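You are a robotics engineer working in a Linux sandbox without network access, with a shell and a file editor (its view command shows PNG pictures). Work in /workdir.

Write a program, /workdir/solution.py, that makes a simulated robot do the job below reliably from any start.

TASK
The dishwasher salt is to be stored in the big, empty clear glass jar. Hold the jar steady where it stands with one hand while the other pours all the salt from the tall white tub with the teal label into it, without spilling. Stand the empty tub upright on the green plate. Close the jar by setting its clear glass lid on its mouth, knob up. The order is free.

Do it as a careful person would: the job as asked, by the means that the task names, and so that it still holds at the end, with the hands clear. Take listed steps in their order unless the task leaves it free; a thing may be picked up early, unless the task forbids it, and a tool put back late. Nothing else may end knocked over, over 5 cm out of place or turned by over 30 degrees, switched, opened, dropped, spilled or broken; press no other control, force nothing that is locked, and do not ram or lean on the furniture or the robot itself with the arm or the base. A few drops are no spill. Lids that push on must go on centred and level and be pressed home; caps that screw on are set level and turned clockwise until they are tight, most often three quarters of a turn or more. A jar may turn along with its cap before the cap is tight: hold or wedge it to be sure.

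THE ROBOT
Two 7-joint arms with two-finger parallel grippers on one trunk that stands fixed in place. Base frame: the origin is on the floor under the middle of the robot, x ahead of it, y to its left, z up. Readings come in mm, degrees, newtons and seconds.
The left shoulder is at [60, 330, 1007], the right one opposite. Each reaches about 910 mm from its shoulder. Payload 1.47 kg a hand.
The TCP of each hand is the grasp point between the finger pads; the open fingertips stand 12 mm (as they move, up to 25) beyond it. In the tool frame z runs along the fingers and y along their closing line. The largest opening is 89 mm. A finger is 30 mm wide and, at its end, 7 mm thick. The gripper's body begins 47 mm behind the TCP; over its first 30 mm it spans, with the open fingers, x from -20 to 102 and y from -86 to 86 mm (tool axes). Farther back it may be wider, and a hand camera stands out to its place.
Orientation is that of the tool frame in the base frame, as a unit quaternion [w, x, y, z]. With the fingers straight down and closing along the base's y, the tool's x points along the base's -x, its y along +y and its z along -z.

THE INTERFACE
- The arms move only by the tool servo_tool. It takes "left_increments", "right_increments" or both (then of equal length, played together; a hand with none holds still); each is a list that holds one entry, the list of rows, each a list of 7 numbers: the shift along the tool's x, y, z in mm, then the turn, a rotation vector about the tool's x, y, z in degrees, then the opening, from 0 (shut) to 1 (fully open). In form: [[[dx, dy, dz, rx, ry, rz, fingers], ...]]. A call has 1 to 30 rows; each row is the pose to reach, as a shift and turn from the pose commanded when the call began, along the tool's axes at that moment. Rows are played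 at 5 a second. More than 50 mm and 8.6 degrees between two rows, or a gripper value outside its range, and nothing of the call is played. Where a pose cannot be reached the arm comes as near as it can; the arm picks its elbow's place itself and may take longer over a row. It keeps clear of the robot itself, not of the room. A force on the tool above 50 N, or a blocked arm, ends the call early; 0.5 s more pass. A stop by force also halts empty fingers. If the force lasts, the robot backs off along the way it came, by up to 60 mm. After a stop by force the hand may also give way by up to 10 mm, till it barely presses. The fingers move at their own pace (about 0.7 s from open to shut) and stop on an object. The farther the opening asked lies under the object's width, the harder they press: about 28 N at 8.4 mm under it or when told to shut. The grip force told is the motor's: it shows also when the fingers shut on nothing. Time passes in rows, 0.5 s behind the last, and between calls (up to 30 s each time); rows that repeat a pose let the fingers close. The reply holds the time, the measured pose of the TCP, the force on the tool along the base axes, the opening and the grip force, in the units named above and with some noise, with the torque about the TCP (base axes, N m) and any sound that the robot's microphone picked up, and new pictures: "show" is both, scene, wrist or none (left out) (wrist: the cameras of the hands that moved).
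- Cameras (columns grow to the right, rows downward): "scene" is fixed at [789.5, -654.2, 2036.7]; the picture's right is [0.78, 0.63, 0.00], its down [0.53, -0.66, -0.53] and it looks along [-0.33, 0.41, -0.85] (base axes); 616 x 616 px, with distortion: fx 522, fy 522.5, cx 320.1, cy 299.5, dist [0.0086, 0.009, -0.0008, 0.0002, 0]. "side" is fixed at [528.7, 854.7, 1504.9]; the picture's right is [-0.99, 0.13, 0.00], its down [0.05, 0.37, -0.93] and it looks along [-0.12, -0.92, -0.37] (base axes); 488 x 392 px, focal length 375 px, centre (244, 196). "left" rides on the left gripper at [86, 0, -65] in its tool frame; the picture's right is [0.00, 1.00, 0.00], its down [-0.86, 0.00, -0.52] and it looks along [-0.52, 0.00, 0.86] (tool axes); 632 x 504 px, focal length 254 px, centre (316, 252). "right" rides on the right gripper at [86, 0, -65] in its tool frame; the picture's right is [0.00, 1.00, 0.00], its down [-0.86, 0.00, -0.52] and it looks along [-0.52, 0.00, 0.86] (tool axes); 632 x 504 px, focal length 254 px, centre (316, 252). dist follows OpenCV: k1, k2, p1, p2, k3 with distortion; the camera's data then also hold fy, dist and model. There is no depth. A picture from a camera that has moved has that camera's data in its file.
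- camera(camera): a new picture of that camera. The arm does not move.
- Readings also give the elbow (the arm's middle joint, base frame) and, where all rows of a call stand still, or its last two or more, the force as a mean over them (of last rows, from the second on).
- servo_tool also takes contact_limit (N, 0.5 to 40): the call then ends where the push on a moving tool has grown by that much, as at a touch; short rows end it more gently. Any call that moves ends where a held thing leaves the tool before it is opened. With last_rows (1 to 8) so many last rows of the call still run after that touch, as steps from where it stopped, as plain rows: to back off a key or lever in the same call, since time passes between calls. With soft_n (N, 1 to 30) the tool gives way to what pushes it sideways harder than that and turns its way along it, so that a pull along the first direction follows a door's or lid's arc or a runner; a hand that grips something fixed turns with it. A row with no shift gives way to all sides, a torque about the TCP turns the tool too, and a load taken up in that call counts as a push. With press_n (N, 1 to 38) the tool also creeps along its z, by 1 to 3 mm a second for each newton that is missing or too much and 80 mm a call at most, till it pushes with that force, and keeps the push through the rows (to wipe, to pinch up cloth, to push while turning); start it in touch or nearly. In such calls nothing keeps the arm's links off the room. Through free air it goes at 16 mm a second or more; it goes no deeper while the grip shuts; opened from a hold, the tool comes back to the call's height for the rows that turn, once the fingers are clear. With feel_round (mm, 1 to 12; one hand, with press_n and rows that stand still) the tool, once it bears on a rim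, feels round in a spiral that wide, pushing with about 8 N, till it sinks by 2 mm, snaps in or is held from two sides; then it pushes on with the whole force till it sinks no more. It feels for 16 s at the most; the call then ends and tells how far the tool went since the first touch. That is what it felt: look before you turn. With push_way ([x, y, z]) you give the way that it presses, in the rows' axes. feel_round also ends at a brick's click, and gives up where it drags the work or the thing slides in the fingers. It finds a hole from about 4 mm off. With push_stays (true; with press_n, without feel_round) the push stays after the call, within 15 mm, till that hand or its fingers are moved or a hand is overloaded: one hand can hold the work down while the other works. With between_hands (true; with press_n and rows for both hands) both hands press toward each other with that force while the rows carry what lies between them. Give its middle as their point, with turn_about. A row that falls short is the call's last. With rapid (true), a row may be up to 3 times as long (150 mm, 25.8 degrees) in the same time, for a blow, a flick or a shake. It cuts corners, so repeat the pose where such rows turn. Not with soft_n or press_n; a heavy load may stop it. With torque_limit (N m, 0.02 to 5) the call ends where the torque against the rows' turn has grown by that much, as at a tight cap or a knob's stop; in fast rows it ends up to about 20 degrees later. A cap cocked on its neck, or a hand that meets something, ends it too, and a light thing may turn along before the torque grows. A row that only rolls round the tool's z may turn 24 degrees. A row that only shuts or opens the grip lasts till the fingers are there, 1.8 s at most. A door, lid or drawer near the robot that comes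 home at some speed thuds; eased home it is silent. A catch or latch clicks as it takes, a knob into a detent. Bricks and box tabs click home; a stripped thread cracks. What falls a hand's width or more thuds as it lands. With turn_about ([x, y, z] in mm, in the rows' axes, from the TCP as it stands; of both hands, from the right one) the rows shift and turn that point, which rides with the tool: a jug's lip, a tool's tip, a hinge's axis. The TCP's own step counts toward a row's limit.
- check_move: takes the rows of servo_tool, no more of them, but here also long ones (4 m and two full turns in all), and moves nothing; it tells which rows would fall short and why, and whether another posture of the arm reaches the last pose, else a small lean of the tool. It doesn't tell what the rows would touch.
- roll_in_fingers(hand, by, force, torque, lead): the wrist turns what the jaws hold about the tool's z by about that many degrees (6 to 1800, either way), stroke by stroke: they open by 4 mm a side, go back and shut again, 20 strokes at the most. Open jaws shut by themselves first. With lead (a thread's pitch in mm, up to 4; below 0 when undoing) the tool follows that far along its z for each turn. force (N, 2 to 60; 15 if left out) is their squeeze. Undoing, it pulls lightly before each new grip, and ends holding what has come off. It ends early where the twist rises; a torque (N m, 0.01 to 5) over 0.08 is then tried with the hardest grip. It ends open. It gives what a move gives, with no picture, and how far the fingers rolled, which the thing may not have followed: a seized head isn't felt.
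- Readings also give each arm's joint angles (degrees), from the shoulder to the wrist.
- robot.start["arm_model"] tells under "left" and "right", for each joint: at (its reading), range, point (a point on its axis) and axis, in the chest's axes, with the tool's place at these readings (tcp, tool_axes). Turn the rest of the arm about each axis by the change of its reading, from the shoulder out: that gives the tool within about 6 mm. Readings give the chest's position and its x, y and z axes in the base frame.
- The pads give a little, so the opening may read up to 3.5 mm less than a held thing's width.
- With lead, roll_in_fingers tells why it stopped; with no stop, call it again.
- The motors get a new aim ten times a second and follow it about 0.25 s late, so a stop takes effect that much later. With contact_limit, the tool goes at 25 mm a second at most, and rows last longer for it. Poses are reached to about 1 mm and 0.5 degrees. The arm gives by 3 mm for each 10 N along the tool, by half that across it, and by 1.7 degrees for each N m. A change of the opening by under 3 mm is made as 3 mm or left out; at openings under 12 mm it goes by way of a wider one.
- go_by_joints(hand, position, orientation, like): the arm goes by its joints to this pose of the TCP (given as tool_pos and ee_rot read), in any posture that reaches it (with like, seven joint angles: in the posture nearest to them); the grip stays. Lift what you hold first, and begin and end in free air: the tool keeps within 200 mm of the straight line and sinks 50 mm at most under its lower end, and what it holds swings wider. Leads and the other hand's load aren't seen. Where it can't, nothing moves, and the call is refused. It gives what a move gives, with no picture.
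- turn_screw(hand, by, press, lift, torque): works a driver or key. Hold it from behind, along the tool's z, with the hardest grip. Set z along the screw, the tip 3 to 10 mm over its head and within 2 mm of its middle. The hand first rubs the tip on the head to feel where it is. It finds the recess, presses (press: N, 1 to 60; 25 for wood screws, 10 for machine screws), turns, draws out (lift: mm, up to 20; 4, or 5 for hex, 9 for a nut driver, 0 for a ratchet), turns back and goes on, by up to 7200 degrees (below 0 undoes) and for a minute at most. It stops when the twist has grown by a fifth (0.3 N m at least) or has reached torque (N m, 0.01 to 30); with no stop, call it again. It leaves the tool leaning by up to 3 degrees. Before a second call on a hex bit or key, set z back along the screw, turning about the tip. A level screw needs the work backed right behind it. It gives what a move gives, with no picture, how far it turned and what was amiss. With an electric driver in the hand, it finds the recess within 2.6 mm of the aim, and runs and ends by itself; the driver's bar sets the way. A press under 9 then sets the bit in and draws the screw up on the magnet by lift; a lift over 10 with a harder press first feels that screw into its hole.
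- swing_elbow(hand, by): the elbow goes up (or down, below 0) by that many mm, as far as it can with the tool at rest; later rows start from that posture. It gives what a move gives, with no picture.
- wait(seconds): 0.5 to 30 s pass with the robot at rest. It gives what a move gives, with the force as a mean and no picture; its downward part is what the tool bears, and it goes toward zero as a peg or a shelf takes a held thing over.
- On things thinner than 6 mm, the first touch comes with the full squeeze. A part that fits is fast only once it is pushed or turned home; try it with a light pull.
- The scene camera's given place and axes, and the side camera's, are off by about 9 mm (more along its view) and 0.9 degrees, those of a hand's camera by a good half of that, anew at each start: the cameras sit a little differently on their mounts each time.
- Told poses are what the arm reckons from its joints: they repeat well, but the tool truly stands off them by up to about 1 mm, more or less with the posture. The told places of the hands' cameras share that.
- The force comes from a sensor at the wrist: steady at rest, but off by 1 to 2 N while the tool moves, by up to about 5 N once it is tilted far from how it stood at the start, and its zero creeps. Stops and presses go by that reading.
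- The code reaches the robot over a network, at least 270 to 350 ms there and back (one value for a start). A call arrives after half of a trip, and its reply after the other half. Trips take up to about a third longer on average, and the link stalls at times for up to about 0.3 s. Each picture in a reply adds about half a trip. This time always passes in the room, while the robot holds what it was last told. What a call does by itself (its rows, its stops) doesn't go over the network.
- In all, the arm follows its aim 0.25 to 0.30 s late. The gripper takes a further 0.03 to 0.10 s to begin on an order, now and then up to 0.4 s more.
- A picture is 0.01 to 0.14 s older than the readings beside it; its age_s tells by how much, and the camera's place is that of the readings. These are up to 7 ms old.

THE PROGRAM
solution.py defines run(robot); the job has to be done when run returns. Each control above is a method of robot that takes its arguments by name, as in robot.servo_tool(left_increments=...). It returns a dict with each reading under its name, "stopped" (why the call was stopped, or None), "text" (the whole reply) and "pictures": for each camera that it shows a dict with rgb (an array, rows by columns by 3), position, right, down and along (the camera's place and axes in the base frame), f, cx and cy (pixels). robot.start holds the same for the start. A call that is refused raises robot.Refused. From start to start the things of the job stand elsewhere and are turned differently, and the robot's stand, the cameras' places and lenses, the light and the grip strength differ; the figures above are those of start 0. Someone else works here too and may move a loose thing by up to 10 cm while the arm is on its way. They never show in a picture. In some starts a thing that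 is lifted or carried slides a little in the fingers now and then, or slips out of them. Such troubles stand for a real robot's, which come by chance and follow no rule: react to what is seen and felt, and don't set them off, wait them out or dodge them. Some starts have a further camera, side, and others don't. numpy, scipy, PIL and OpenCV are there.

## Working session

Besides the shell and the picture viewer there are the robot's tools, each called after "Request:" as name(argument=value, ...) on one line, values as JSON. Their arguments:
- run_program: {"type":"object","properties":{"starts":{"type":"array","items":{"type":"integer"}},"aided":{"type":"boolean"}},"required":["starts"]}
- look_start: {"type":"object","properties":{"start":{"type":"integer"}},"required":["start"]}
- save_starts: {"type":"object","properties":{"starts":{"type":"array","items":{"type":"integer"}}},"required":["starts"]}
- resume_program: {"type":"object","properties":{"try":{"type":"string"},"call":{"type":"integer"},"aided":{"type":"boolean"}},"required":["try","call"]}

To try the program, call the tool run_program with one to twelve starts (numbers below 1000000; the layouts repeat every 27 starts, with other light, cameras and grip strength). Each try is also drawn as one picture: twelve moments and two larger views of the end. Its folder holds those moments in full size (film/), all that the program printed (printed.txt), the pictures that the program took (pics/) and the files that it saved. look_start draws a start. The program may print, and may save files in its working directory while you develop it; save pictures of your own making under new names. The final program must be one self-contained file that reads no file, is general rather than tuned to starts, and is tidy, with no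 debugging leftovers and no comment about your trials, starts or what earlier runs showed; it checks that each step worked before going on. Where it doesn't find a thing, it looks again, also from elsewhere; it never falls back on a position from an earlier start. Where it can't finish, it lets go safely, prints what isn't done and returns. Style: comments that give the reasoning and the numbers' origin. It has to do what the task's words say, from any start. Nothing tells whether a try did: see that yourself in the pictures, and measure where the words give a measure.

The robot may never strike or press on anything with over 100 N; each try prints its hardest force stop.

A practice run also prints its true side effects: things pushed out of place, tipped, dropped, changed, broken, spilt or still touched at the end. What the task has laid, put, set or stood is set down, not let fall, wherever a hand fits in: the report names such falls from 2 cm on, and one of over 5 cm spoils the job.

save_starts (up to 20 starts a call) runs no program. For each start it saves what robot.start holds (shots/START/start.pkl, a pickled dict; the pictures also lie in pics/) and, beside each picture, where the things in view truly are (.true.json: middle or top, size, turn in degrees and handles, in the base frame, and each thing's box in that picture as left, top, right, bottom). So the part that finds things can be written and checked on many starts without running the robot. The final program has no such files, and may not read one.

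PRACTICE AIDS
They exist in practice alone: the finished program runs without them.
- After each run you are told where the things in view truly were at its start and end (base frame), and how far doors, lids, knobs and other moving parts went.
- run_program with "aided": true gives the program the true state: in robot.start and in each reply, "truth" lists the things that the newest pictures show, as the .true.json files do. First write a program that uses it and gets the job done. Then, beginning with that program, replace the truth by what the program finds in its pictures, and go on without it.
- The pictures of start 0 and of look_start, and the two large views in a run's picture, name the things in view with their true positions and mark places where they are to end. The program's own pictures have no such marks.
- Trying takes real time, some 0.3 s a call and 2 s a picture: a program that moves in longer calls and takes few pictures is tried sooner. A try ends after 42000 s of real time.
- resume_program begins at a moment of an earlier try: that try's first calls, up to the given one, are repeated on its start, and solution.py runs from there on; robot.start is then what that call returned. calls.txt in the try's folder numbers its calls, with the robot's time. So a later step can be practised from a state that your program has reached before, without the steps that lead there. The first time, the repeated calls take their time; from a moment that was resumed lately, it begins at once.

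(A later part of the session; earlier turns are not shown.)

Request:
run_program(starts=[66,67,68,69,70,71,72,73,74,75], aided=true)

```text
start 66: the program ran to its end; ended at 418 s after 249 calls; force stops 0; side effects: salt tub tipped; picture: runs/022_start66/film.png
truly, at the start (base frame, mm): glass jar middle [663.0, 61.0, 1024.0], turned -81.0 degrees; softener salt tub middle [674.0, -156.0, 979.0], turned 172.0 degrees; side plate middle [620.0, -359.0, 924.0], turned 78.0 degrees; glass jar lid middle [656.0, 272.0, 948.0], turned 125.0 degrees
truly, at the end (base frame, mm): glass jar middle [663.0, 61.0, 1024.0], turned -81.0 degrees; softener salt tub middle [756.0, -189.0, 953.0], turned -108.0 degrees; side plate middle [620.0, -359.0, 924.0], turned 78.0 degrees; glass jar lid middle [663.0, 63.0, 1156.0], turned 106.0 degrees
truly, parts that move: utensil drawer slides from 0 (shut) to 420 (open) mm: 0 at the start, 0 to 0 on the way, 0 at the end
DROP at [ 643. -178. 1025.]
stand_tub: dropped
FOUND (array([ 753., -186.,  953.]), 347)
stand_tub: the right hand has no free way
FOUND (array([ 754., -186.,  953.]), 346)
stand_tub: the right hand has no free way
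FOUND (array([ 753., -186.,  953.]), 346)
stand_tub: the right hand has no free way
FOUND (array([ 754., -186.,  953.]), 346)
stand_tub: the right hand has no free way
FOUND (array([ 753., -187.,  953.]), 348)
stand_tub: the right hand has no free way
FOUND (array([ 753., -186.,  953.]), 346)
stand_tub: the right hand has no free way
FOUND (array([ 753., -186.,  953.]), 347)
stand_tub: the right hand has no free way
JAR OFF [42. 20.  0.]
close_jar: the jar has been moved
close_jar: the left hand did not get where it should: stopped in row 4 (left hand): the held thing left the tool; the commanded pose is now the measured one
Not done: standing the tub on the plate

start 67: the program ran to its end; ended at 891 s after 539 calls; force stops 0; side effects: none; picture: runs/022_start67/film.png
truly, at the start (base frame, mm): glass jar middle [518.0, 67.0, 1024.0], turned 66.0 degrees; softener salt tub middle [633.0, -158.0, 979.0], turned 78.0 degrees; side plate middle [512.0, -377.0, 924.0], turned -58.0 degrees; glass jar lid middle [544.0, 286.0, 948.0], turned 174.0 degrees
truly, at the end (base frame, mm): glass jar middle [518.0, 66.0, 1024.0], turned 64.0 degrees; softener salt tub middle [501.0, -339.0, 988.0], turned 33.0 degrees; side plate middle [512.0, -377.0, 924.0], turned -58.0 degrees; glass jar lid middle [515.0, 66.0, 1156.0], turned 134.0 degrees; mug middle [755.0, -380.0, 961.0], turned -120.0 degrees
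truly, parts that move: utensil drawer slides from 0 (shut) to 420 (open) mm: 0 at the start, 0 to 0 on the way, 0 at the end; towel drawer slides from 0 (shut) to 420 (open) mm: 0 at the start, 0 to 0 on the way, 0 at the end
DROP at [ 510. -326. 1021.]
stand_tub: dropped
stand_tub: the right hand did not get to the tub
stand_tub: the right hand did not get to the tub
stand_tub: the right hand did not get to the tub
stand_tub: the right hand did not get to the tub
stand_tub: the right hand did not get to the tub
stand_tub: the right hand did not get to the tub
stand_tub: the right hand did not get to the tub
JAR OFF [-32. -61.   0.]
close_jar: the jar has been moved
close_jar: the left hand did not get where it should: stopped in row 4 (left hand): the held thing left the tool; the commanded pose is now the measured one
Not done: standing the tub on the plate

start 68: the program ran to its end; ended at 936 s after 570 calls; force stops 0; side effects: side plate was pushed out of place; picture: runs/022_start68/film.png
truly, at the start (base frame, mm): glass jar middle [628.0, 93.0, 1024.0], turned -3.0 degrees; softener salt tub middle [621.0, -142.0, 979.0], turned 40.0 degrees; side plate middle [591.0, -363.0, 924.0], turned -116.0 degrees; glass jar lid middle [676.0, 300.0, 948.0], turned -18.0 degrees
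truly, at the end (base frame, mm): glass jar middle [628.0, 94.0, 1024.0], turned -4.0 degrees; softener salt tub middle [575.0, -303.0, 979.0], turned 35.0 degrees; side plate middle [578.0, -454.0, 924.0], turned -113.0 degrees; glass jar lid middle [627.0, 94.0, 1156.0], turned -45.0 degrees
truly, parts that move: utensil drawer slides from 0 (shut) to 420 (open) mm: 0 at the start, 0 to 0 on the way, 0 at the end; towel drawer slides from 0 (shut) to 420 (open) mm: 0 at the start, 0 to 0 on the way, 0 at the end
DROP at [ 607. -214. 1020.]
stand_tub: dropped
PLATE OFF [26. 56.  0.]
stand_tub: the tub found no footing on the plate
stand_tub: the green plate was not found
stand_tub: the green plate was not found
stand_tub: the green plate was not found
stand_tub: the green plate was not found
stand_tub: the green plate was not found
stand_tub: the green plate was not found
JAR OFF [22. 35.  0.]
close_jar: the jar has been moved
Not done: standing the tub on the plate

start 69: the program ran to its end; ended at 336 s after 165 calls; force stops 0; side effects: none; picture: runs/022_start69/film.png
truly, at the start (base frame, mm): glass jar middle [634.0, 9.0, 1024.0], turned -14.0 degrees; softener salt tub middle [696.0, -199.0, 979.0], turned -4.0 degrees; side plate middle [630.0, -490.0, 924.0], turned 22.0 degrees; glass jar lid middle [727.0, 234.0, 948.0], turned -66.0 degrees
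truly, at the end (base frame, mm): glass jar middle [634.0, 9.0, 1024.0], turned -14.0 degrees; softener salt tub middle [619.0, -530.0, 985.0], turned -120.0 degrees; side plate middle [622.0, -527.0, 924.0], turned 16.0 degrees; glass jar lid middle [635.0, 10.0, 1156.0], turned -87.0 degrees
truly, parts that move: utensil drawer slides from 0 (shut) to 420 (open) mm: 0 at the start, 0 to 0 on the way, 0 at the end; towel drawer slides from 0 (shut) to 420 (open) mm: 0 at the start, 0 to 0 on the way, 0 at the end
DROP at [ 631. -374. 1020.]
stand_tub: dropped
FOUND (array([ 668., -295.,  953.]), 55)
PLATE OFF [53. 24.  0.]
JAR OFF [-48. -53.   0.]
close_jar: the jar has been moved
Done.

start 70: the program ran to its end; ended at 332 s after 173 calls; force stops 0; side effects: none; picture: runs/022_start70/film.png
truly, at the start (base frame, mm): glass jar middle [481.0, 75.0, 1024.0], turned 97.0 degrees; softener salt tub middle [535.0, -132.0, 979.0], turned -84.0 degrees; side plate middle [526.0, -332.0, 924.0], turned 170.0 degrees; glass jar lid middle [609.0, 295.0, 948.0], turned -83.0 degrees
truly, at the end (base frame, mm): glass jar middle [481.0, 76.0, 1024.0], turned 97.0 degrees; softener salt tub middle [527.0, -332.0, 985.0], turned 88.0 degrees; side plate middle [526.0, -332.0, 924.0], turned 171.0 degrees; glass jar lid middle [482.0, 75.0, 1156.0], turned -105.0 degrees; mug middle [755.0, -380.0, 961.0], turned -120.0 degrees
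truly, parts that move: towel drawer slides from 0 (shut) to 420 (open) mm: 0 at the start, 0 to 0 on the way, 0 at the end; utensil drawer slides from 0 (shut) to 420 (open) mm: 0 at the start, 0 to 0 on the way, 0 at the end
DROP at [ 504. -120. 1060.]
stand_tub: dropped
FOUND (array([ 474., -141.,  953.]), 191)
PLATE OFF [ 23. -49.   0.]
JAR OFF [-36. -60.   0.]
close_jar: the jar has been moved
Done.

start 71: the program ran to its end; ended at 350 s after 190 calls; force stops 0; side effects: none; picture: runs/022_start71/film.png
truly, at the start (base frame, mm): glass jar middle [495.0, 52.0, 1024.0], turned 125.0 degrees; softener salt tub middle [457.0, -140.0, 979.0], turned 168.0 degrees; side plate middle [516.0, -365.0, 924.0], turned -108.0 degrees; glass jar lid middle [504.0, 284.0, 948.0], turned -76.0 degrees; dish cloth middle [652.0, 532.0, 927.0], its own corners [[572.0, 569.0, 915.0], [585.0, 510.0, 916.0], [719.0, 430.0, 915.0], [728.0, 639.0, 915.0]], 53% lying open
truly, at the end (base frame, mm): glass jar middle [495.0, 53.0, 1024.0], turned 125.0 degrees; softener salt tub middle [517.0, -364.0, 985.0], turned -74.0 degrees; side plate middle [516.0, -365.0, 924.0], turned -108.0 degrees; glass jar lid middle [495.0, 54.0, 1156.0], turned -105.0 degrees; mug middle [755.0, -380.0, 961.0], turned -120.0 degrees
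truly, parts that move: utensil drawer slides from 0 (shut) to 420 (open) mm: 0 at the start, 0 to 0 on the way, 0 at the end; towel drawer slides from 0 (shut) to 420 (open) mm: 0 at the start, 0 to 0 on the way, 0 at the end
DROP at [ 511. -148. 1047.]
stand_tub: dropped
FOUND (array([ 532., -186.,  953.]), 246)
PLATE OFF [ 23. -49.   0.]
close_jar: the lid has slid too far in the fingers
JAR OFF [22. 53.  0.]
close_jar: the jar has been moved
Done.

start 72: the program ran to its end; ended at 434 s after 211 calls; force stops 0; side effects: none; picture: runs/022_start72/film.png
truly, at the start (base frame, mm): glass jar middle [630.0, 50.0, 1024.0], turned -70.0 degrees; softener salt tub middle [642.0, -132.0, 979.0], turned 2.0 degrees; side plate middle [514.0, -310.0, 924.0], turned 90.0 degrees; glass jar lid middle [529.0, 305.0, 948.0], turned 120.0 degrees
truly, at the end (base frame, mm): glass jar middle [631.0, 49.0, 1024.0], turned -68.0 degrees; softener salt tub middle [509.0, -311.0, 985.0], turned -133.0 degrees; side plate middle [513.0, -314.0, 924.0], turned 89.0 degrees; glass jar lid middle [631.0, 50.0, 1156.0], turned 94.0 degrees; mug middle [754.0, -381.0, 961.0], turned -116.0 degrees
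truly, parts that move: utensil drawer slides from 0 (shut) to 420 (open) mm: 0 at the start, 0 to 0 on the way, 0 at the end; towel drawer slides from 0 (shut) to 420 (open) mm: 0 at the start, 0 to 0 on the way, 0 at the end
DROP at [ 566. -185. 1019.]
stand_tub: dropped
FOUND (array([ 745., -232.,  953.]), 281)
stand_tub: the tub slipped out of the fingers
FOUND (array([ 753., -231.,  953.]), 277)
stand_tub: the tub slipped out of the fingers
FOUND (array([ 760., -228.,  953.]), 276)
PLATE OFF [89.  6.  0.]
JAR OFF [-47. -12.   0.]
close_jar: the jar has been moved
Done.

start 73: the program ran to its end; ended at 376 s after 213 calls; force stops 0; side effects: none; picture: runs/022_start73/film.png
truly, at the start (base frame, mm): glass jar middle [526.0, 172.0, 1024.0], turned 91.0 degrees; softener salt tub middle [635.0, -90.0, 979.0], turned -83.0 degrees; side plate middle [527.0, -459.0, 924.0], turned 142.0 degrees; glass jar lid middle [573.0, 362.0, 948.0], turned -105.0 degrees
truly, at the end (base frame, mm): glass jar middle [527.0, 172.0, 1024.0], turned 92.0 degrees; softener salt tub middle [530.0, -456.0, 985.0], turned -127.0 degrees; side plate middle [527.0, -459.0, 924.0], turned 142.0 degrees; glass jar lid middle [527.0, 172.0, 1156.0], turned -136.0 degrees; mug middle [755.0, -330.0, 961.0], turned -120.0 degrees
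truly, parts that move: utensil drawer slides from 0 (shut) to 420 (open) mm: 0 at the start, 0 to 0 on the way, 0 at the end; towel drawer slides from 0 (shut) to 420 (open) mm: 0 at the start, 0 to 0 on the way, 0 at the end; kettle switch turns from 0 (shut) to 14 (open) degrees: 0 at the start, 0 to 0 on the way, 0 at the end
DROP at [ 530. -277. 1022.]
stand_tub: dropped
PLATE OFF [ 57. -59.   0.]
JAR OFF [  2. -58.   0.]
close_jar: the left hand did not get where it should: stopped in row 6 (left hand): the held thing left the tool; the commanded pose is now the measured one
close_jar: the lid has slid too far in the fingers
Done.

start 74: the program ran to its end; ended at 895 s after 638 calls; force stops 0; side effects: salt tub was dropped, not set down; picture: runs/022_start74/film.png
truly, at the start (base frame, mm): glass jar middle [565.0, 35.0, 1024.0], turned -82.0 degrees; softener salt tub middle [765.0, -246.0, 979.0], turned 179.0 degrees; side plate middle [555.0, -284.0, 924.0], turned -78.0 degrees; glass jar lid middle [687.0, 281.0, 948.0], turned -179.0 degrees
truly, at the end (base frame, mm): glass jar middle [564.0, 36.0, 1024.0], turned -83.0 degrees; softener salt tub middle [312.0, -63.0, 65.0], turned -114.0 degrees; side plate middle [555.0, -284.0, 924.0], turned -78.0 degrees; glass jar lid middle [562.0, 37.0, 1156.0], turned 165.0 degrees
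truly, parts that move: utensil drawer slides from 0 (shut) to 420 (open) mm: 0 at the start, 0 to 0 on the way, 0 at the end
DROP at [ 570. -119. 1162.]
stand_tub: dropped
FOUND None
stand_tub: the tub was not found
FOUND None
stand_tub: the tub was not found
FOUND None
stand_tub: the tub was not found
FOUND None
stand_tub: the tub was not found
FOUND None
stand_tub: the tub was not found
FOUND None
stand_tub: the tub was not found
FOUND None
stand_tub: the tub was not found
JAR OFF [ 13. -92.   0.]
close_jar: the jar has been moved
Not done: standing the tub on the plate

start 75: the program ran to its end; ended at 324 s after 184 calls; force stops 0; side effects: none; picture: runs/022_start75/film.png
truly, at the start (base frame, mm): glass jar middle [561.0, 10.0, 1024.0], turned 23.0 degrees; softener salt tub middle [467.0, -192.0, 979.0], turned -16.0 degrees; side plate middle [515.0, -512.0, 924.0], turned -151.0 degrees; glass jar lid middle [565.0, 248.0, 948.0], turned 145.0 degrees; dish cloth middle [652.0, 482.0, 927.0], its own corners [[572.0, 519.0, 915.0], [585.0, 460.0, 916.0], [719.0, 380.0, 915.0], [728.0, 589.0, 915.0]], 53% lying open
truly, at the end (base frame, mm): glass jar middle [560.0, 10.0, 1024.0], turned 22.0 degrees; softener salt tub middle [507.0, -542.0, 985.0], turned -24.0 degrees; side plate middle [510.0, -545.0, 924.0], turned -147.0 degrees; glass jar lid middle [560.0, 11.0, 1156.0], turned 134.0 degrees; mug middle [755.0, -430.0, 961.0], turned -120.0 degrees; dish cloth middle [652.0, 482.0, 927.0], its own corners [[572.0, 519.0, 915.0], [585.0, 460.0, 916.0], [719.0, 380.0, 915.0], [728.0, 589.0, 915.0]], 53% lying open
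truly, parts that move: utensil drawer slides from 0 (shut) to 420 (open) mm: 0 at the start, 0 to 0 on the way, 0 at the end; towel drawer slides from 0 (shut) to 420 (open) mm: 0 at the start, 0 to 0 on the way, 0 at the end; kettle switch turns from 0 (shut) to 14 (open) degrees: 0 at the start, 0 to 0 on the way, 0 at the end
DROP at [ 539. -310. 1021.]
stand_tub: dropped
PLATE OFF [ 84. -41.   0.]
JAR OFF [ -3. -76.   0.]
close_jar: the jar has been moved
Done.
```

```bash
cd /workdir; cat dev/mk.sh; sh dev/mk.sh; wc -l solution.py src/*; ls runs | tail -20
```

```text
cd /workdir; cat src/a_base.py src/b_arm.py src/c_job.py > dev/sol.py; cat dev/sol.py "$@" > solution.py; python -c "import ast;ast.parse(open('/workdir/solution.py').read())"
 1041 solution.py
  404 src/a_base.py
  167 src/b_arm.py
  470 src/c_job.py
 2082 total
020_start56
020_start57
020_start58
020_start59
021_start60
021_start61
021_start62
021_start63
021_start64
021_start65
022_start66
022_start67
022_start68
022_start69
022_start70
022_start71
022_start72
022_start73
022_start74
022_start75
```

```bash
cd /workdir; cat src/c_job.py
```

```text
# ------------------------------------------------------------------------------ grips and paths

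HEADINGS = (0, -15, 15, -30, 30, -45, 45, -60, 60)   # turns away from the easiest heading
PINCH_SIDE = 70        # compass direction from the jar's axis to the pinch: left and a little ahead
LID_HEADING = -30      # about the direction from the left shoulder to the middle of the counter
POUR_WAYS = (115, 100, 130, 90)   # compass directions in which the salt may run, best first


def overhead(heading):
    """The tool, in the jar's frame, with the camera looking straight down from 410 mm."""
    return upright(410 * Z, heading) @ pose(axes=pitched(59)) @ pose(-place_of(MOUNT))


class Grip:
    """How a thing is taken.

    stops are the tool's poses in the thing's frame on the way in, each with the shape that the
    camera sees from there. The first two lie above the thing and the last is the grip itself.
    opening is the fingers' width on the way, width the range in which they end on the thing.
    room is how far the thing can slide down before it leaves the pads.
    """

    def __init__(self, stops, opening, width, room=None):
        self.stops, self.opening, self.width, self.room = stops, opening, width, room
        self.tool, self.shape = stops[-1]


# The tub is taken at half height from the side, 5 mm short of its axis to keep the gripper's body
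# off it; 20 degrees of pitch lift the wrist off the counter and let the camera look into the tub.
# It tips before the wrist feels it, so the hand looks every 25 mm, too short a push to upset it.
ON_TUB = pose((-5, 0, 63), pitched(20))
TUB_GRIP = Grip([(shift(-75, 0, 247) @ ON_TUB, TUB), (shift(-75, 0, 110) @ ON_TUB, TUB),
                 (shift(-75, 0, 30) @ ON_TUB, TUB), (shift(-50, 0, 20) @ ON_TUB, TUB_NEAR),
                 (shift(-25, 0, 10) @ ON_TUB, TUB_NEAR), (ON_TUB, TUB_NEAR)], 89, (70, 83), 67)
# The lid is taken by its knob, 37 mm wide at 60 mm height. At 55 degrees of pitch the arm reaches
# far and the camera looks straight down on the lid.
ON_LID = pose((0, 0, 60), pitched(55)) @ shift(z=-8)
LID_GRIP = Grip([(shift(z=244) @ ON_LID, LID), (shift(z=70) @ ON_LID, LID_NEAR),
                 (ON_LID, LID_NEAR)], 67, (30, 42), 27)
# The jar is wider than the jaws, so they pinch its lip. They lean out by 35 degrees, as the lip's
# flare does, and 25 degrees toward the robot, which leaves the mouth to the other hand.
ON_JAR = (pose((59, -3.5, 205), spin(Y, 35) @ np.column_stack([-Y, -X, -Z]) @ spin(Y, 25))
          @ shift(z=-25))
JAR_GRIP = Grip([(overhead(LID_HEADING - PINCH_SIDE), JAR), (ON_JAR @ shift(z=-50), JAR_NEAR),
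                 (ON_JAR, JAR_NEAR)], 31, (4, 20))
BACK = shift(z=-60)    # draws the open fingers clear of what they held


def pouring(jar, way, tilt):
    """The tub's frame at this tilt of a pour in the compass direction way.

    The tub turns about its lip. The lip stays 22 mm short of the axis of the 114 mm wide mouth,
    as the salt runs out forward, and sinks as far as keeps the tub's foot 10 mm off the jar.
    The hand points 20 degrees off the tilt's axis, toward the jar, so that it stays off the rim.
    """
    above = np.interp(tilt, (0, 30, 45, 60, 75, 95, 120, 135), (150, 100, 72, 50, 36, 20, 20, 30))
    return (upright(jar, way) @ shift(-22, 0, JAR_HEIGHT + above) @ turn(Y, tilt)
            @ shift(-TUB_RADIUS, 0, -TUB_HEIGHT) @ turn(Z, -70))


def skimming(tub, goal, jar):
    """Frames that take the upright tub to goal, at the goal's height wherever the jar allows.

    Its foot passes 20 mm over the jar's lip, and is down 210 mm from the jar's axis, where the
    hand has room beside the belly too.
    """
    frames = [tub.copy(), *line(tub, goal)]
    for frame in frames:
        away = np.linalg.norm((place_of(frame) - jar)[:2])
        frame[2, 3] = np.interp(away, (130, 210), (COUNTER + JAR_HEIGHT + 20, goal[2, 3]))
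    return frames


def ways_down(middle, heading):
    """Paths to the usual grip on the tub that lies on its side, the easiest first.

    The hand begins as it holds a standing tub, high and far from the jar, points down and turns,
    by little over half a turn at most. A lean of 17 degrees about the tub lets it reach farther.
    """
    spot = shift(560, -400, 1170)
    angles = [angle for angle in (heading % 360, heading % 360 - 360) if abs(angle) < 215]
    for angle, lean in itertools.product(sorted(angles, key=abs), (0.3, 0, -0.3)):
        tub = lying(middle, angle, lean * X - Z)
        yield [spot @ pose(axes=ON_TUB[:3, :3]),
               *(spot @ turn(Z, part * angle) @ pose(axes=pitched(90)) for part in (0, 0.5, 1)),
               tub @ shift(x=-65) @ ON_TUB, tub @ ON_TUB]


def salt_left(view, tub):
    """Whether grains show on the tub's floor: their contrast is about 0.3, the bare floor's 0.05."""
    spots = grid(*[np.arange(-25, 26.0)] * 2, [4.0])
    eye = place_of(np.linalg.inv(tub) @ view.camera)
    in_mouth = spots + (eye - spots) * (TUB_HEIGHT - 4) / (eye[2] - 4)
    # The wall's foot and the near rim, which hides part of the floor, are edges too: keep off both.
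    clear = (np.hypot(*spots[:, :2].T) < 25) & (np.hypot(*in_mouth[:, :2].T) < 33)
    image = np.log(view.grey + 20)
    grains = cv2.GaussianBlur(image, (0, 0), 2) - cv2.GaussianBlur(image, (0, 0), 6)
    contrast = sample(grains, view.project(spots[clear] @ tub[:3, :3].T + place_of(tub)))
    return clear.any() and np.percentile(contrast, 99) > 0.15


# ------------------------------------------------------------------------------------- the job

class Load:
    """A thing in a hand: how it was gripped, where it stood and how the tool sits on it now."""

    def __init__(self, grip, origin, tool):
        self.grip, self.origin, self.tool = grip, origin, np.linalg.inv(origin) @ tool


class Job:
    def __init__(self, robot):
        self.robot = robot
        readings = dict(robot.start)
        self.left, self.right = Hand(robot, readings, "left"), Hand(robot, readings, "right")
        self.feet = {}     # by name: where each thing was last seen standing
        self.loads = {}    # by hand: what it holds
        self.headings = np.array(HEADINGS)
        self.troubled = self.emptied = False

    # -- looking

    def survey(self):
        """Calibrate both wrist cameras and find the four things."""
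        views = []
        for hand in (self.left, self.right):
            hand.fingers(89)
            hand.swing(hand.stations()[0])
            pictures = hand.pictures(hand.stations())
            hand.correction = mount_correction(self.robot.start["pictures"][hand.name], pictures)
            views += [View(picture, hand.correction) for picture in pictures]
        for shape in (JAR, TUB, PLATE, LID):
            if not self.search(views, shape):
                self.look_around(shape)

    def search(self, views, shape):
        """Look for a thing on all of the counter that the arms reach."""
        foot = locate(views, shape, np.array([650, 0, COUNTER]), (300, 720), 4.0)
        if foot is not None:
            self.feet[shape.name] = foot
        return foot is not None

    def look_around(self, shape):
        """Search again with the hands that are free, from other places each time."""
        self.feet.pop(shape.name, None)
        free = [hand for hand in (self.left, self.right) if hand not in self.loads]
        for offset in ((0, 0, 0), (70, -50, -30), (-70, 80, 0)):
            for hand in free:
                hand.go_home()
            views = [View(picture, hand.correction) for hand in free
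                     for picture in hand.pictures(map(hand.above, hand.stations(offset)))]
            if views and self.search(views, shape):
                return

    def foot(self, shape):
        """Where a thing stands; it is sought if that isn't known."""
        if shape.name not in self.feet:
            self.look_around(shape)
        if shape.name not in self.feet:
            raise Trouble(f"the {shape.name} was not found")
        return self.feet[shape.name]

    def track(self, hand, shape, wide):
        """Look at a thing again; True if it is still where it was.

        Its old place is tried first, so that a look-alike nearby can't draw the fit away. With
        wide it is then sought as far as someone may have moved it, and after that everywhere.
        """
        views, old = [hand.look()], self.foot(shape)
        foot = locate(views, shape, old, (10, 10))
        if foot is None and wide:
            foot = locate(views, shape, old, (130, 130))
            if foot is None:
                self.look_around(shape)
        if foot is not None:
            self.feet[shape.name] = foot
        return foot is not None and np.linalg.norm(foot - old) < 8

    def has_moved(self, hand, shape):
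        """Whether a thing that may be half hidden is clearly seen elsewhere; that is then noted."""
        seen = locate([hand.look()], shape, self.foot(shape), (130, 130), 3.0)
        if seen is None or np.linalg.norm(seen - self.foot(shape)) < 20:
            return False
        self.feet[shape.name] = seen
        return True

    def holds(self, hand):
        least, most = self.loads[hand].grip.width
        return least < hand.width < most

    def watch(self, hand):
        """See how the load sits in the fingers now, as it may have slid; returns the view."""
        load = self.loads[hand]
        if not self.holds(hand):
            raise Trouble(f"the {load.grip.shape.name} slipped out of the fingers")
        view = hand.look()
        frame = locate_held(view, load.grip.shape, view.tool @ np.linalg.inv(load.tool), load.grip.room)
        if frame is None:
            raise Trouble(f"the {load.grip.shape.name} is not seen between the fingers")
        load.tool = np.linalg.inv(frame) @ view.tool
        return view

    def watch_closely(self, hand):
        """The same, but a load is to be taken afresh once it has used a third of its room.

        Sideways that is 9 mm, as the pads are 30 mm wide.
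        """
        self.watch(hand)
        load = self.loads[hand]
        if (np.abs(place_of(load.tool - load.grip.tool)) > (9, 9, load.grip.room / 3)).any():
            raise Trouble(f"the {load.grip.shape.name} has slid too far in the fingers")

    # -- taking and putting

    def frames_at(self, hand, foot):
        """The frames in which a standing thing might be taken or put there, the easiest first."""
        return [upright(foot, heading) for heading in hand.bearing(foot) + self.headings]

    def choose(self, hand, paths, width):
        """The first of the paths that the arm can follow well clear of the jar, else the clearest."""
        best, best_gap = None, 2
        for path in paths:
            gap = jar_clearance(path, width, self.foot(JAR))
            if gap > best_gap and hand.can_follow(path):
                best, best_gap = path, gap
                if gap > 15:
                    break
        if best is None:
            raise Trouble(f"the {hand.name} hand has no free way")
        return best

    def approach(self, hand, stops, opening, heading=None):
        """Go in by the stops, looking at the thing from each; returns the thing's frame.

        Where it has moved, or the hand meets something, the hand backs out and starts again.
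        """
        first, shape = stops[0]
        for _ in range(6):
            hand.rise()
            if heading is None:
                paths = [[hand.above(frame @ first), *(frame @ tool for tool, _ in stops[1:])]
                         for frame in self.frames_at(hand, self.foot(shape))]
                frame = self.choose(hand, paths, opening)[-1] @ np.linalg.inv(stops[-1][0])
            else:
                frame = upright(self.foot(shape), heading)
            hand.opening, passed = opening / 89, []
            for tool, look in stops:
                if len(passed) < 2:
                    hand.move(frame @ tool if passed else hand.above(frame @ tool))
                elif hand.feel(frame @ tool, 5):
                    break
                if not self.track(hand, look, wide=not passed):
                    break
                frame[:3, 3] = self.foot(shape)
                passed.append(hand.pose)
            else:
                return frame
            hand.move(*reversed(passed), step=20)
        raise Trouble(f"the {hand.name} hand did not get to the {shape.name}")

    def grip(self, hand, grip, heading=None):
        frame = self.approach(hand, grip.stops, grip.opening, heading)
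        hand.move(frame @ grip.tool)
        self.loads[hand] = load = Load(grip, frame, frame @ grip.tool)
        hand.fingers(0)
        load.tool = np.linalg.inv(frame) @ hand.pose
        if not self.holds(hand):
            raise Trouble(f"the {grip.shape.name} is not between the fingers")

    def take(self, hand, grip):
        """Grip the tub or the lid, lift it a little and see that it comes along."""
        self.grip(hand, grip)
        self.watch(hand)
        hand.move(shift(z=30) @ hand.pose, step=8)
        self.watch_closely(hand)

    def lower(self, hand, frame, hover):
        """Lower the load onto the frame, after a last look at it from hover mm above.

        Returns how far above the frame it came to rest.
        """
        load = self.loads[hand]
        hand.move(shift(z=hover) @ frame @ load.tool, step=20)
        self.watch(hand)
        goal = frame @ load.tool
        hand.move(shift(z=32) @ goal)
        hand.feel(shift(z=-15) @ goal, 2)
        return hand.pose[2, 3] - goal[2, 3]

    def let_go(self, hand):
        """Open, draw the fingers straight back and go up."""
        hand.fingers(self.loads[hand].grip.opening)
        del self.loads[hand]
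        hand.move(hand.pose @ BACK, step=12)
        hand.rise()

    def put_back(self, hand):
        """Stand the load where it came from, feeling for the counter from as high as it may hang."""
        load = self.loads[hand]
        goal = load.origin @ load.tool
        if np.linalg.norm(place_of(hand.pose)[:2] - place_of(goal)[:2]) > 30:
            hand.rise()
            hand.move(hand.above(raised(goal, hand.pose[2, 3])), step=20)
        hand.move(shift(z=min(load.grip.room + 15, hand.pose[2, 3] - goal[2, 3])) @ goal, step=20)
        hand.feel(shift(z=-load.grip.room / 2) @ goal, 2)

    # -- the steps

    def pour(self):
        """Hold the jar with the left hand and empty the tub into it with the right."""
        self.grip(self.left, JAR_GRIP, PINCH_SIDE)
        hand, jar = self.right, self.foot(JAR)
        self.take(hand, TUB_GRIP)
        hand.rise()
        self.watch_closely(hand)
        load = self.loads[hand]

        def path(way, tilts):
            return [pouring(jar, way, tilt) @ load.tool for tilt in tilts]

        way = next((way for way in POUR_WAYS if hand.can_follow(path(way, range(0, 136, 15)))), None)
        if way is None:
            raise Trouble("the right arm can't reach the pour")
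        hand.move(*path(way, [0]), step=20)
        for _ in range(3):
            try:
                # The salt begins to run at about 90 degrees; from 70 on the tub turns 7.5 degrees a second.
                for tilts in (np.arange(4, 41, 4), np.arange(43, 71, 3), np.r_[71.5:135:1.5, [135] * 5]):
                    self.watch_closely(hand)
                    if not self.holds(self.left):
                        raise Trouble("the jar is no longer held")
                    hand.move(*path(way, tilts))
            finally:
                tilt = np.degrees(np.arccos(min(1.0, (hand.pose @ np.linalg.inv(load.tool))[2, 2])))
                hand.move(*path(way, [*np.arange(tilt - 5, 0, -5), 0]))
            self.emptied = not salt_left(self.watch(hand), hand.pose @ np.linalg.inv(load.tool))
            if self.emptied:
                break

    def retake_tub(self):
        """Take the tub up again after a slip; if it lies on its side, turn it upright."""
        hand = self.right
        views = [View(picture, hand.correction) for picture in hand.pictures(hand.stations())]
        found = None if self.search(views, TUB) else locate_lying(views)
        if found is None:
            self.take(hand, TUB_GRIP)
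            return
        *way, tool = self.choose(hand, ways_down(*found), 89)
        hand.move(*way, step=25)
        hand.feel(tool, 4)
        self.loads[hand] = load = Load(TUB_GRIP, tool @ np.linalg.inv(ON_TUB), hand.pose)
        hand.fingers(0)
        self.watch(hand)
        hand.move(*reversed(way), step=15)
        load.origin = upright(found[0] - TUB_RADIUS * Z, 0)
        self.watch(hand)

    def carry_tub(self, well):
        """Bring the tub over the well as low as the arm can, so that a slip is a short fall.

        Returns the frame in which it will stand.
        """
        hand, tool = self.right, self.loads[self.right].tool
        tub, jar = hand.pose @ np.linalg.inv(tool), self.foot(JAR)
        paths = ([*(skimming(tub, shift(z=height) @ frame, jar) @ tool), frame @ tool, frame @ tool @ BACK]
                 for height in (35, 120, 240) for frame in self.frames_at(hand, well))
        *way, standing, _ = self.choose(hand, paths, 89)
        hand.move(*way, step=25)
        return standing @ np.linalg.inv(tool)

    def stand_tub(self):
        """Stand the tub in the middle of the plate.

        The tub hides the plate from its own hand, so the left hand watches it from above the jar.
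        """
        hand = self.right
        if hand not in self.loads:
            self.retake_tub()
        for _ in range(4):
            frame = self.carry_tub(self.foot(PLATE) + PLATE_WELL * Z)
            if self.left in self.loads:
                self.let_go(self.left)
            self.left.move(self.left.above(upright(self.foot(JAR), PINCH_SIDE) @ ON_JAR @ BACK))
            if not self.has_moved(self.left, PLATE) and abs(self.lower(hand, frame, 35)) < 4:
                break
        else:
            del self.feet[PLATE.name]
            raise Trouble("the tub found no footing on the plate")
        self.feet[TUB.name] = place_of(frame)
        self.let_go(hand)
        self.track(hand, TUB, wide=True)
        plate = locate([hand.look()], PLATE, self.foot(PLATE), (130, 130), 4.0)
        if plate is None or np.linalg.norm((self.foot(TUB) - plate)[:2]) > 35:
            del self.feet[PLATE.name]
            raise Trouble("the tub is not seen standing on the plate")
        hand.go_home()

    def close_jar(self):
        """Set the lid into the jar's mouth.

        Its skirt has 4 mm of play in the neck. On the rim it would rest 8 mm or more too high.
        """
        hand = self.left
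        self.approach(hand, [(overhead(0), JAR)], LID_GRIP.opening, LID_HEADING)
        self.take(hand, LID_GRIP)
        hand.rise()
        self.watch_closely(hand)
        seat = upright(self.foot(JAR) + LID_SEAT * Z, LID_HEADING)
        hover = shift(z=60) @ seat @ self.loads[hand].tool
        hand.move(raised(hand.pose, hover[2, 3]), hover, step=25)
        if self.has_moved(hand, JAR_NEAR):
            raise Trouble("the jar has been moved")
        for _ in range(2):
            height = self.lower(hand, seat, 60)
            if 4.5 < height < 15:
                on_rim = hand.pose
                hand.play([on_rim] * 3, press_n=8, feel_round=8, push_way=(-Z @ on_rim[:3, :3]).tolist())
                height -= on_rim[2, 3] - hand.pose[2, 3]
            if -7 < height < 4.5:
                break
        else:
            raise Trouble("the lid did not sink into the jar's mouth")
        self.let_go(hand)
        hand.move(hand.above(upright(self.foot(JAR), LID_HEADING) @ shift(z=40) @ overhead(0)))
        if locate([hand.look()], LID, place_of(seat), (10, 10)) is None:
            raise Trouble("the lid is not seen on the jar")

    def park(self):
        for hand in (self.left, self.right):
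            hand.go_home()

    # -- when a step fails

    def recover(self):
        """Put back what is held and bring both hands up, so that a step can start afresh."""
        for hand in (self.right, self.left):
            if hand in self.loads:
                if self.holds(hand) and self.loads[hand].grip is not JAR_GRIP:
                    self.put_back(hand)
                self.let_go(hand)
            hand.go_home()
        self.headings = -self.headings   # come from the other side next time

    def attempt(self, step):
        """Try a step up to eight times; True once it has worked."""
        for _ in range(8):
            try:
                if self.troubled:
                    self.recover()
                    self.troubled = False
                step()
                return True
            except (Trouble, self.robot.Refused) as trouble:
                print(f"{step.__name__}: {trouble}")
                self.troubled = True
        return False


def run(robot):
    job = Job(robot)
    poured = job.attempt(job.survey) and job.attempt(job.pour)
    # Unless the salt has been poured, the tub stays off the plate and the jar stays open.
    steps = {"pouring all the salt into the jar": poured and job.emptied,
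             "standing the tub on the plate": poured and job.attempt(job.stand_tub),
             "closing the jar": poured and job.attempt(job.close_jar),
             "taking the hands away": job.attempt(job.park)}
    undone = [step for step, done in steps.items() if not done]
    print("Not done: " + ", ".join(undone) if undone else "Done.")
```

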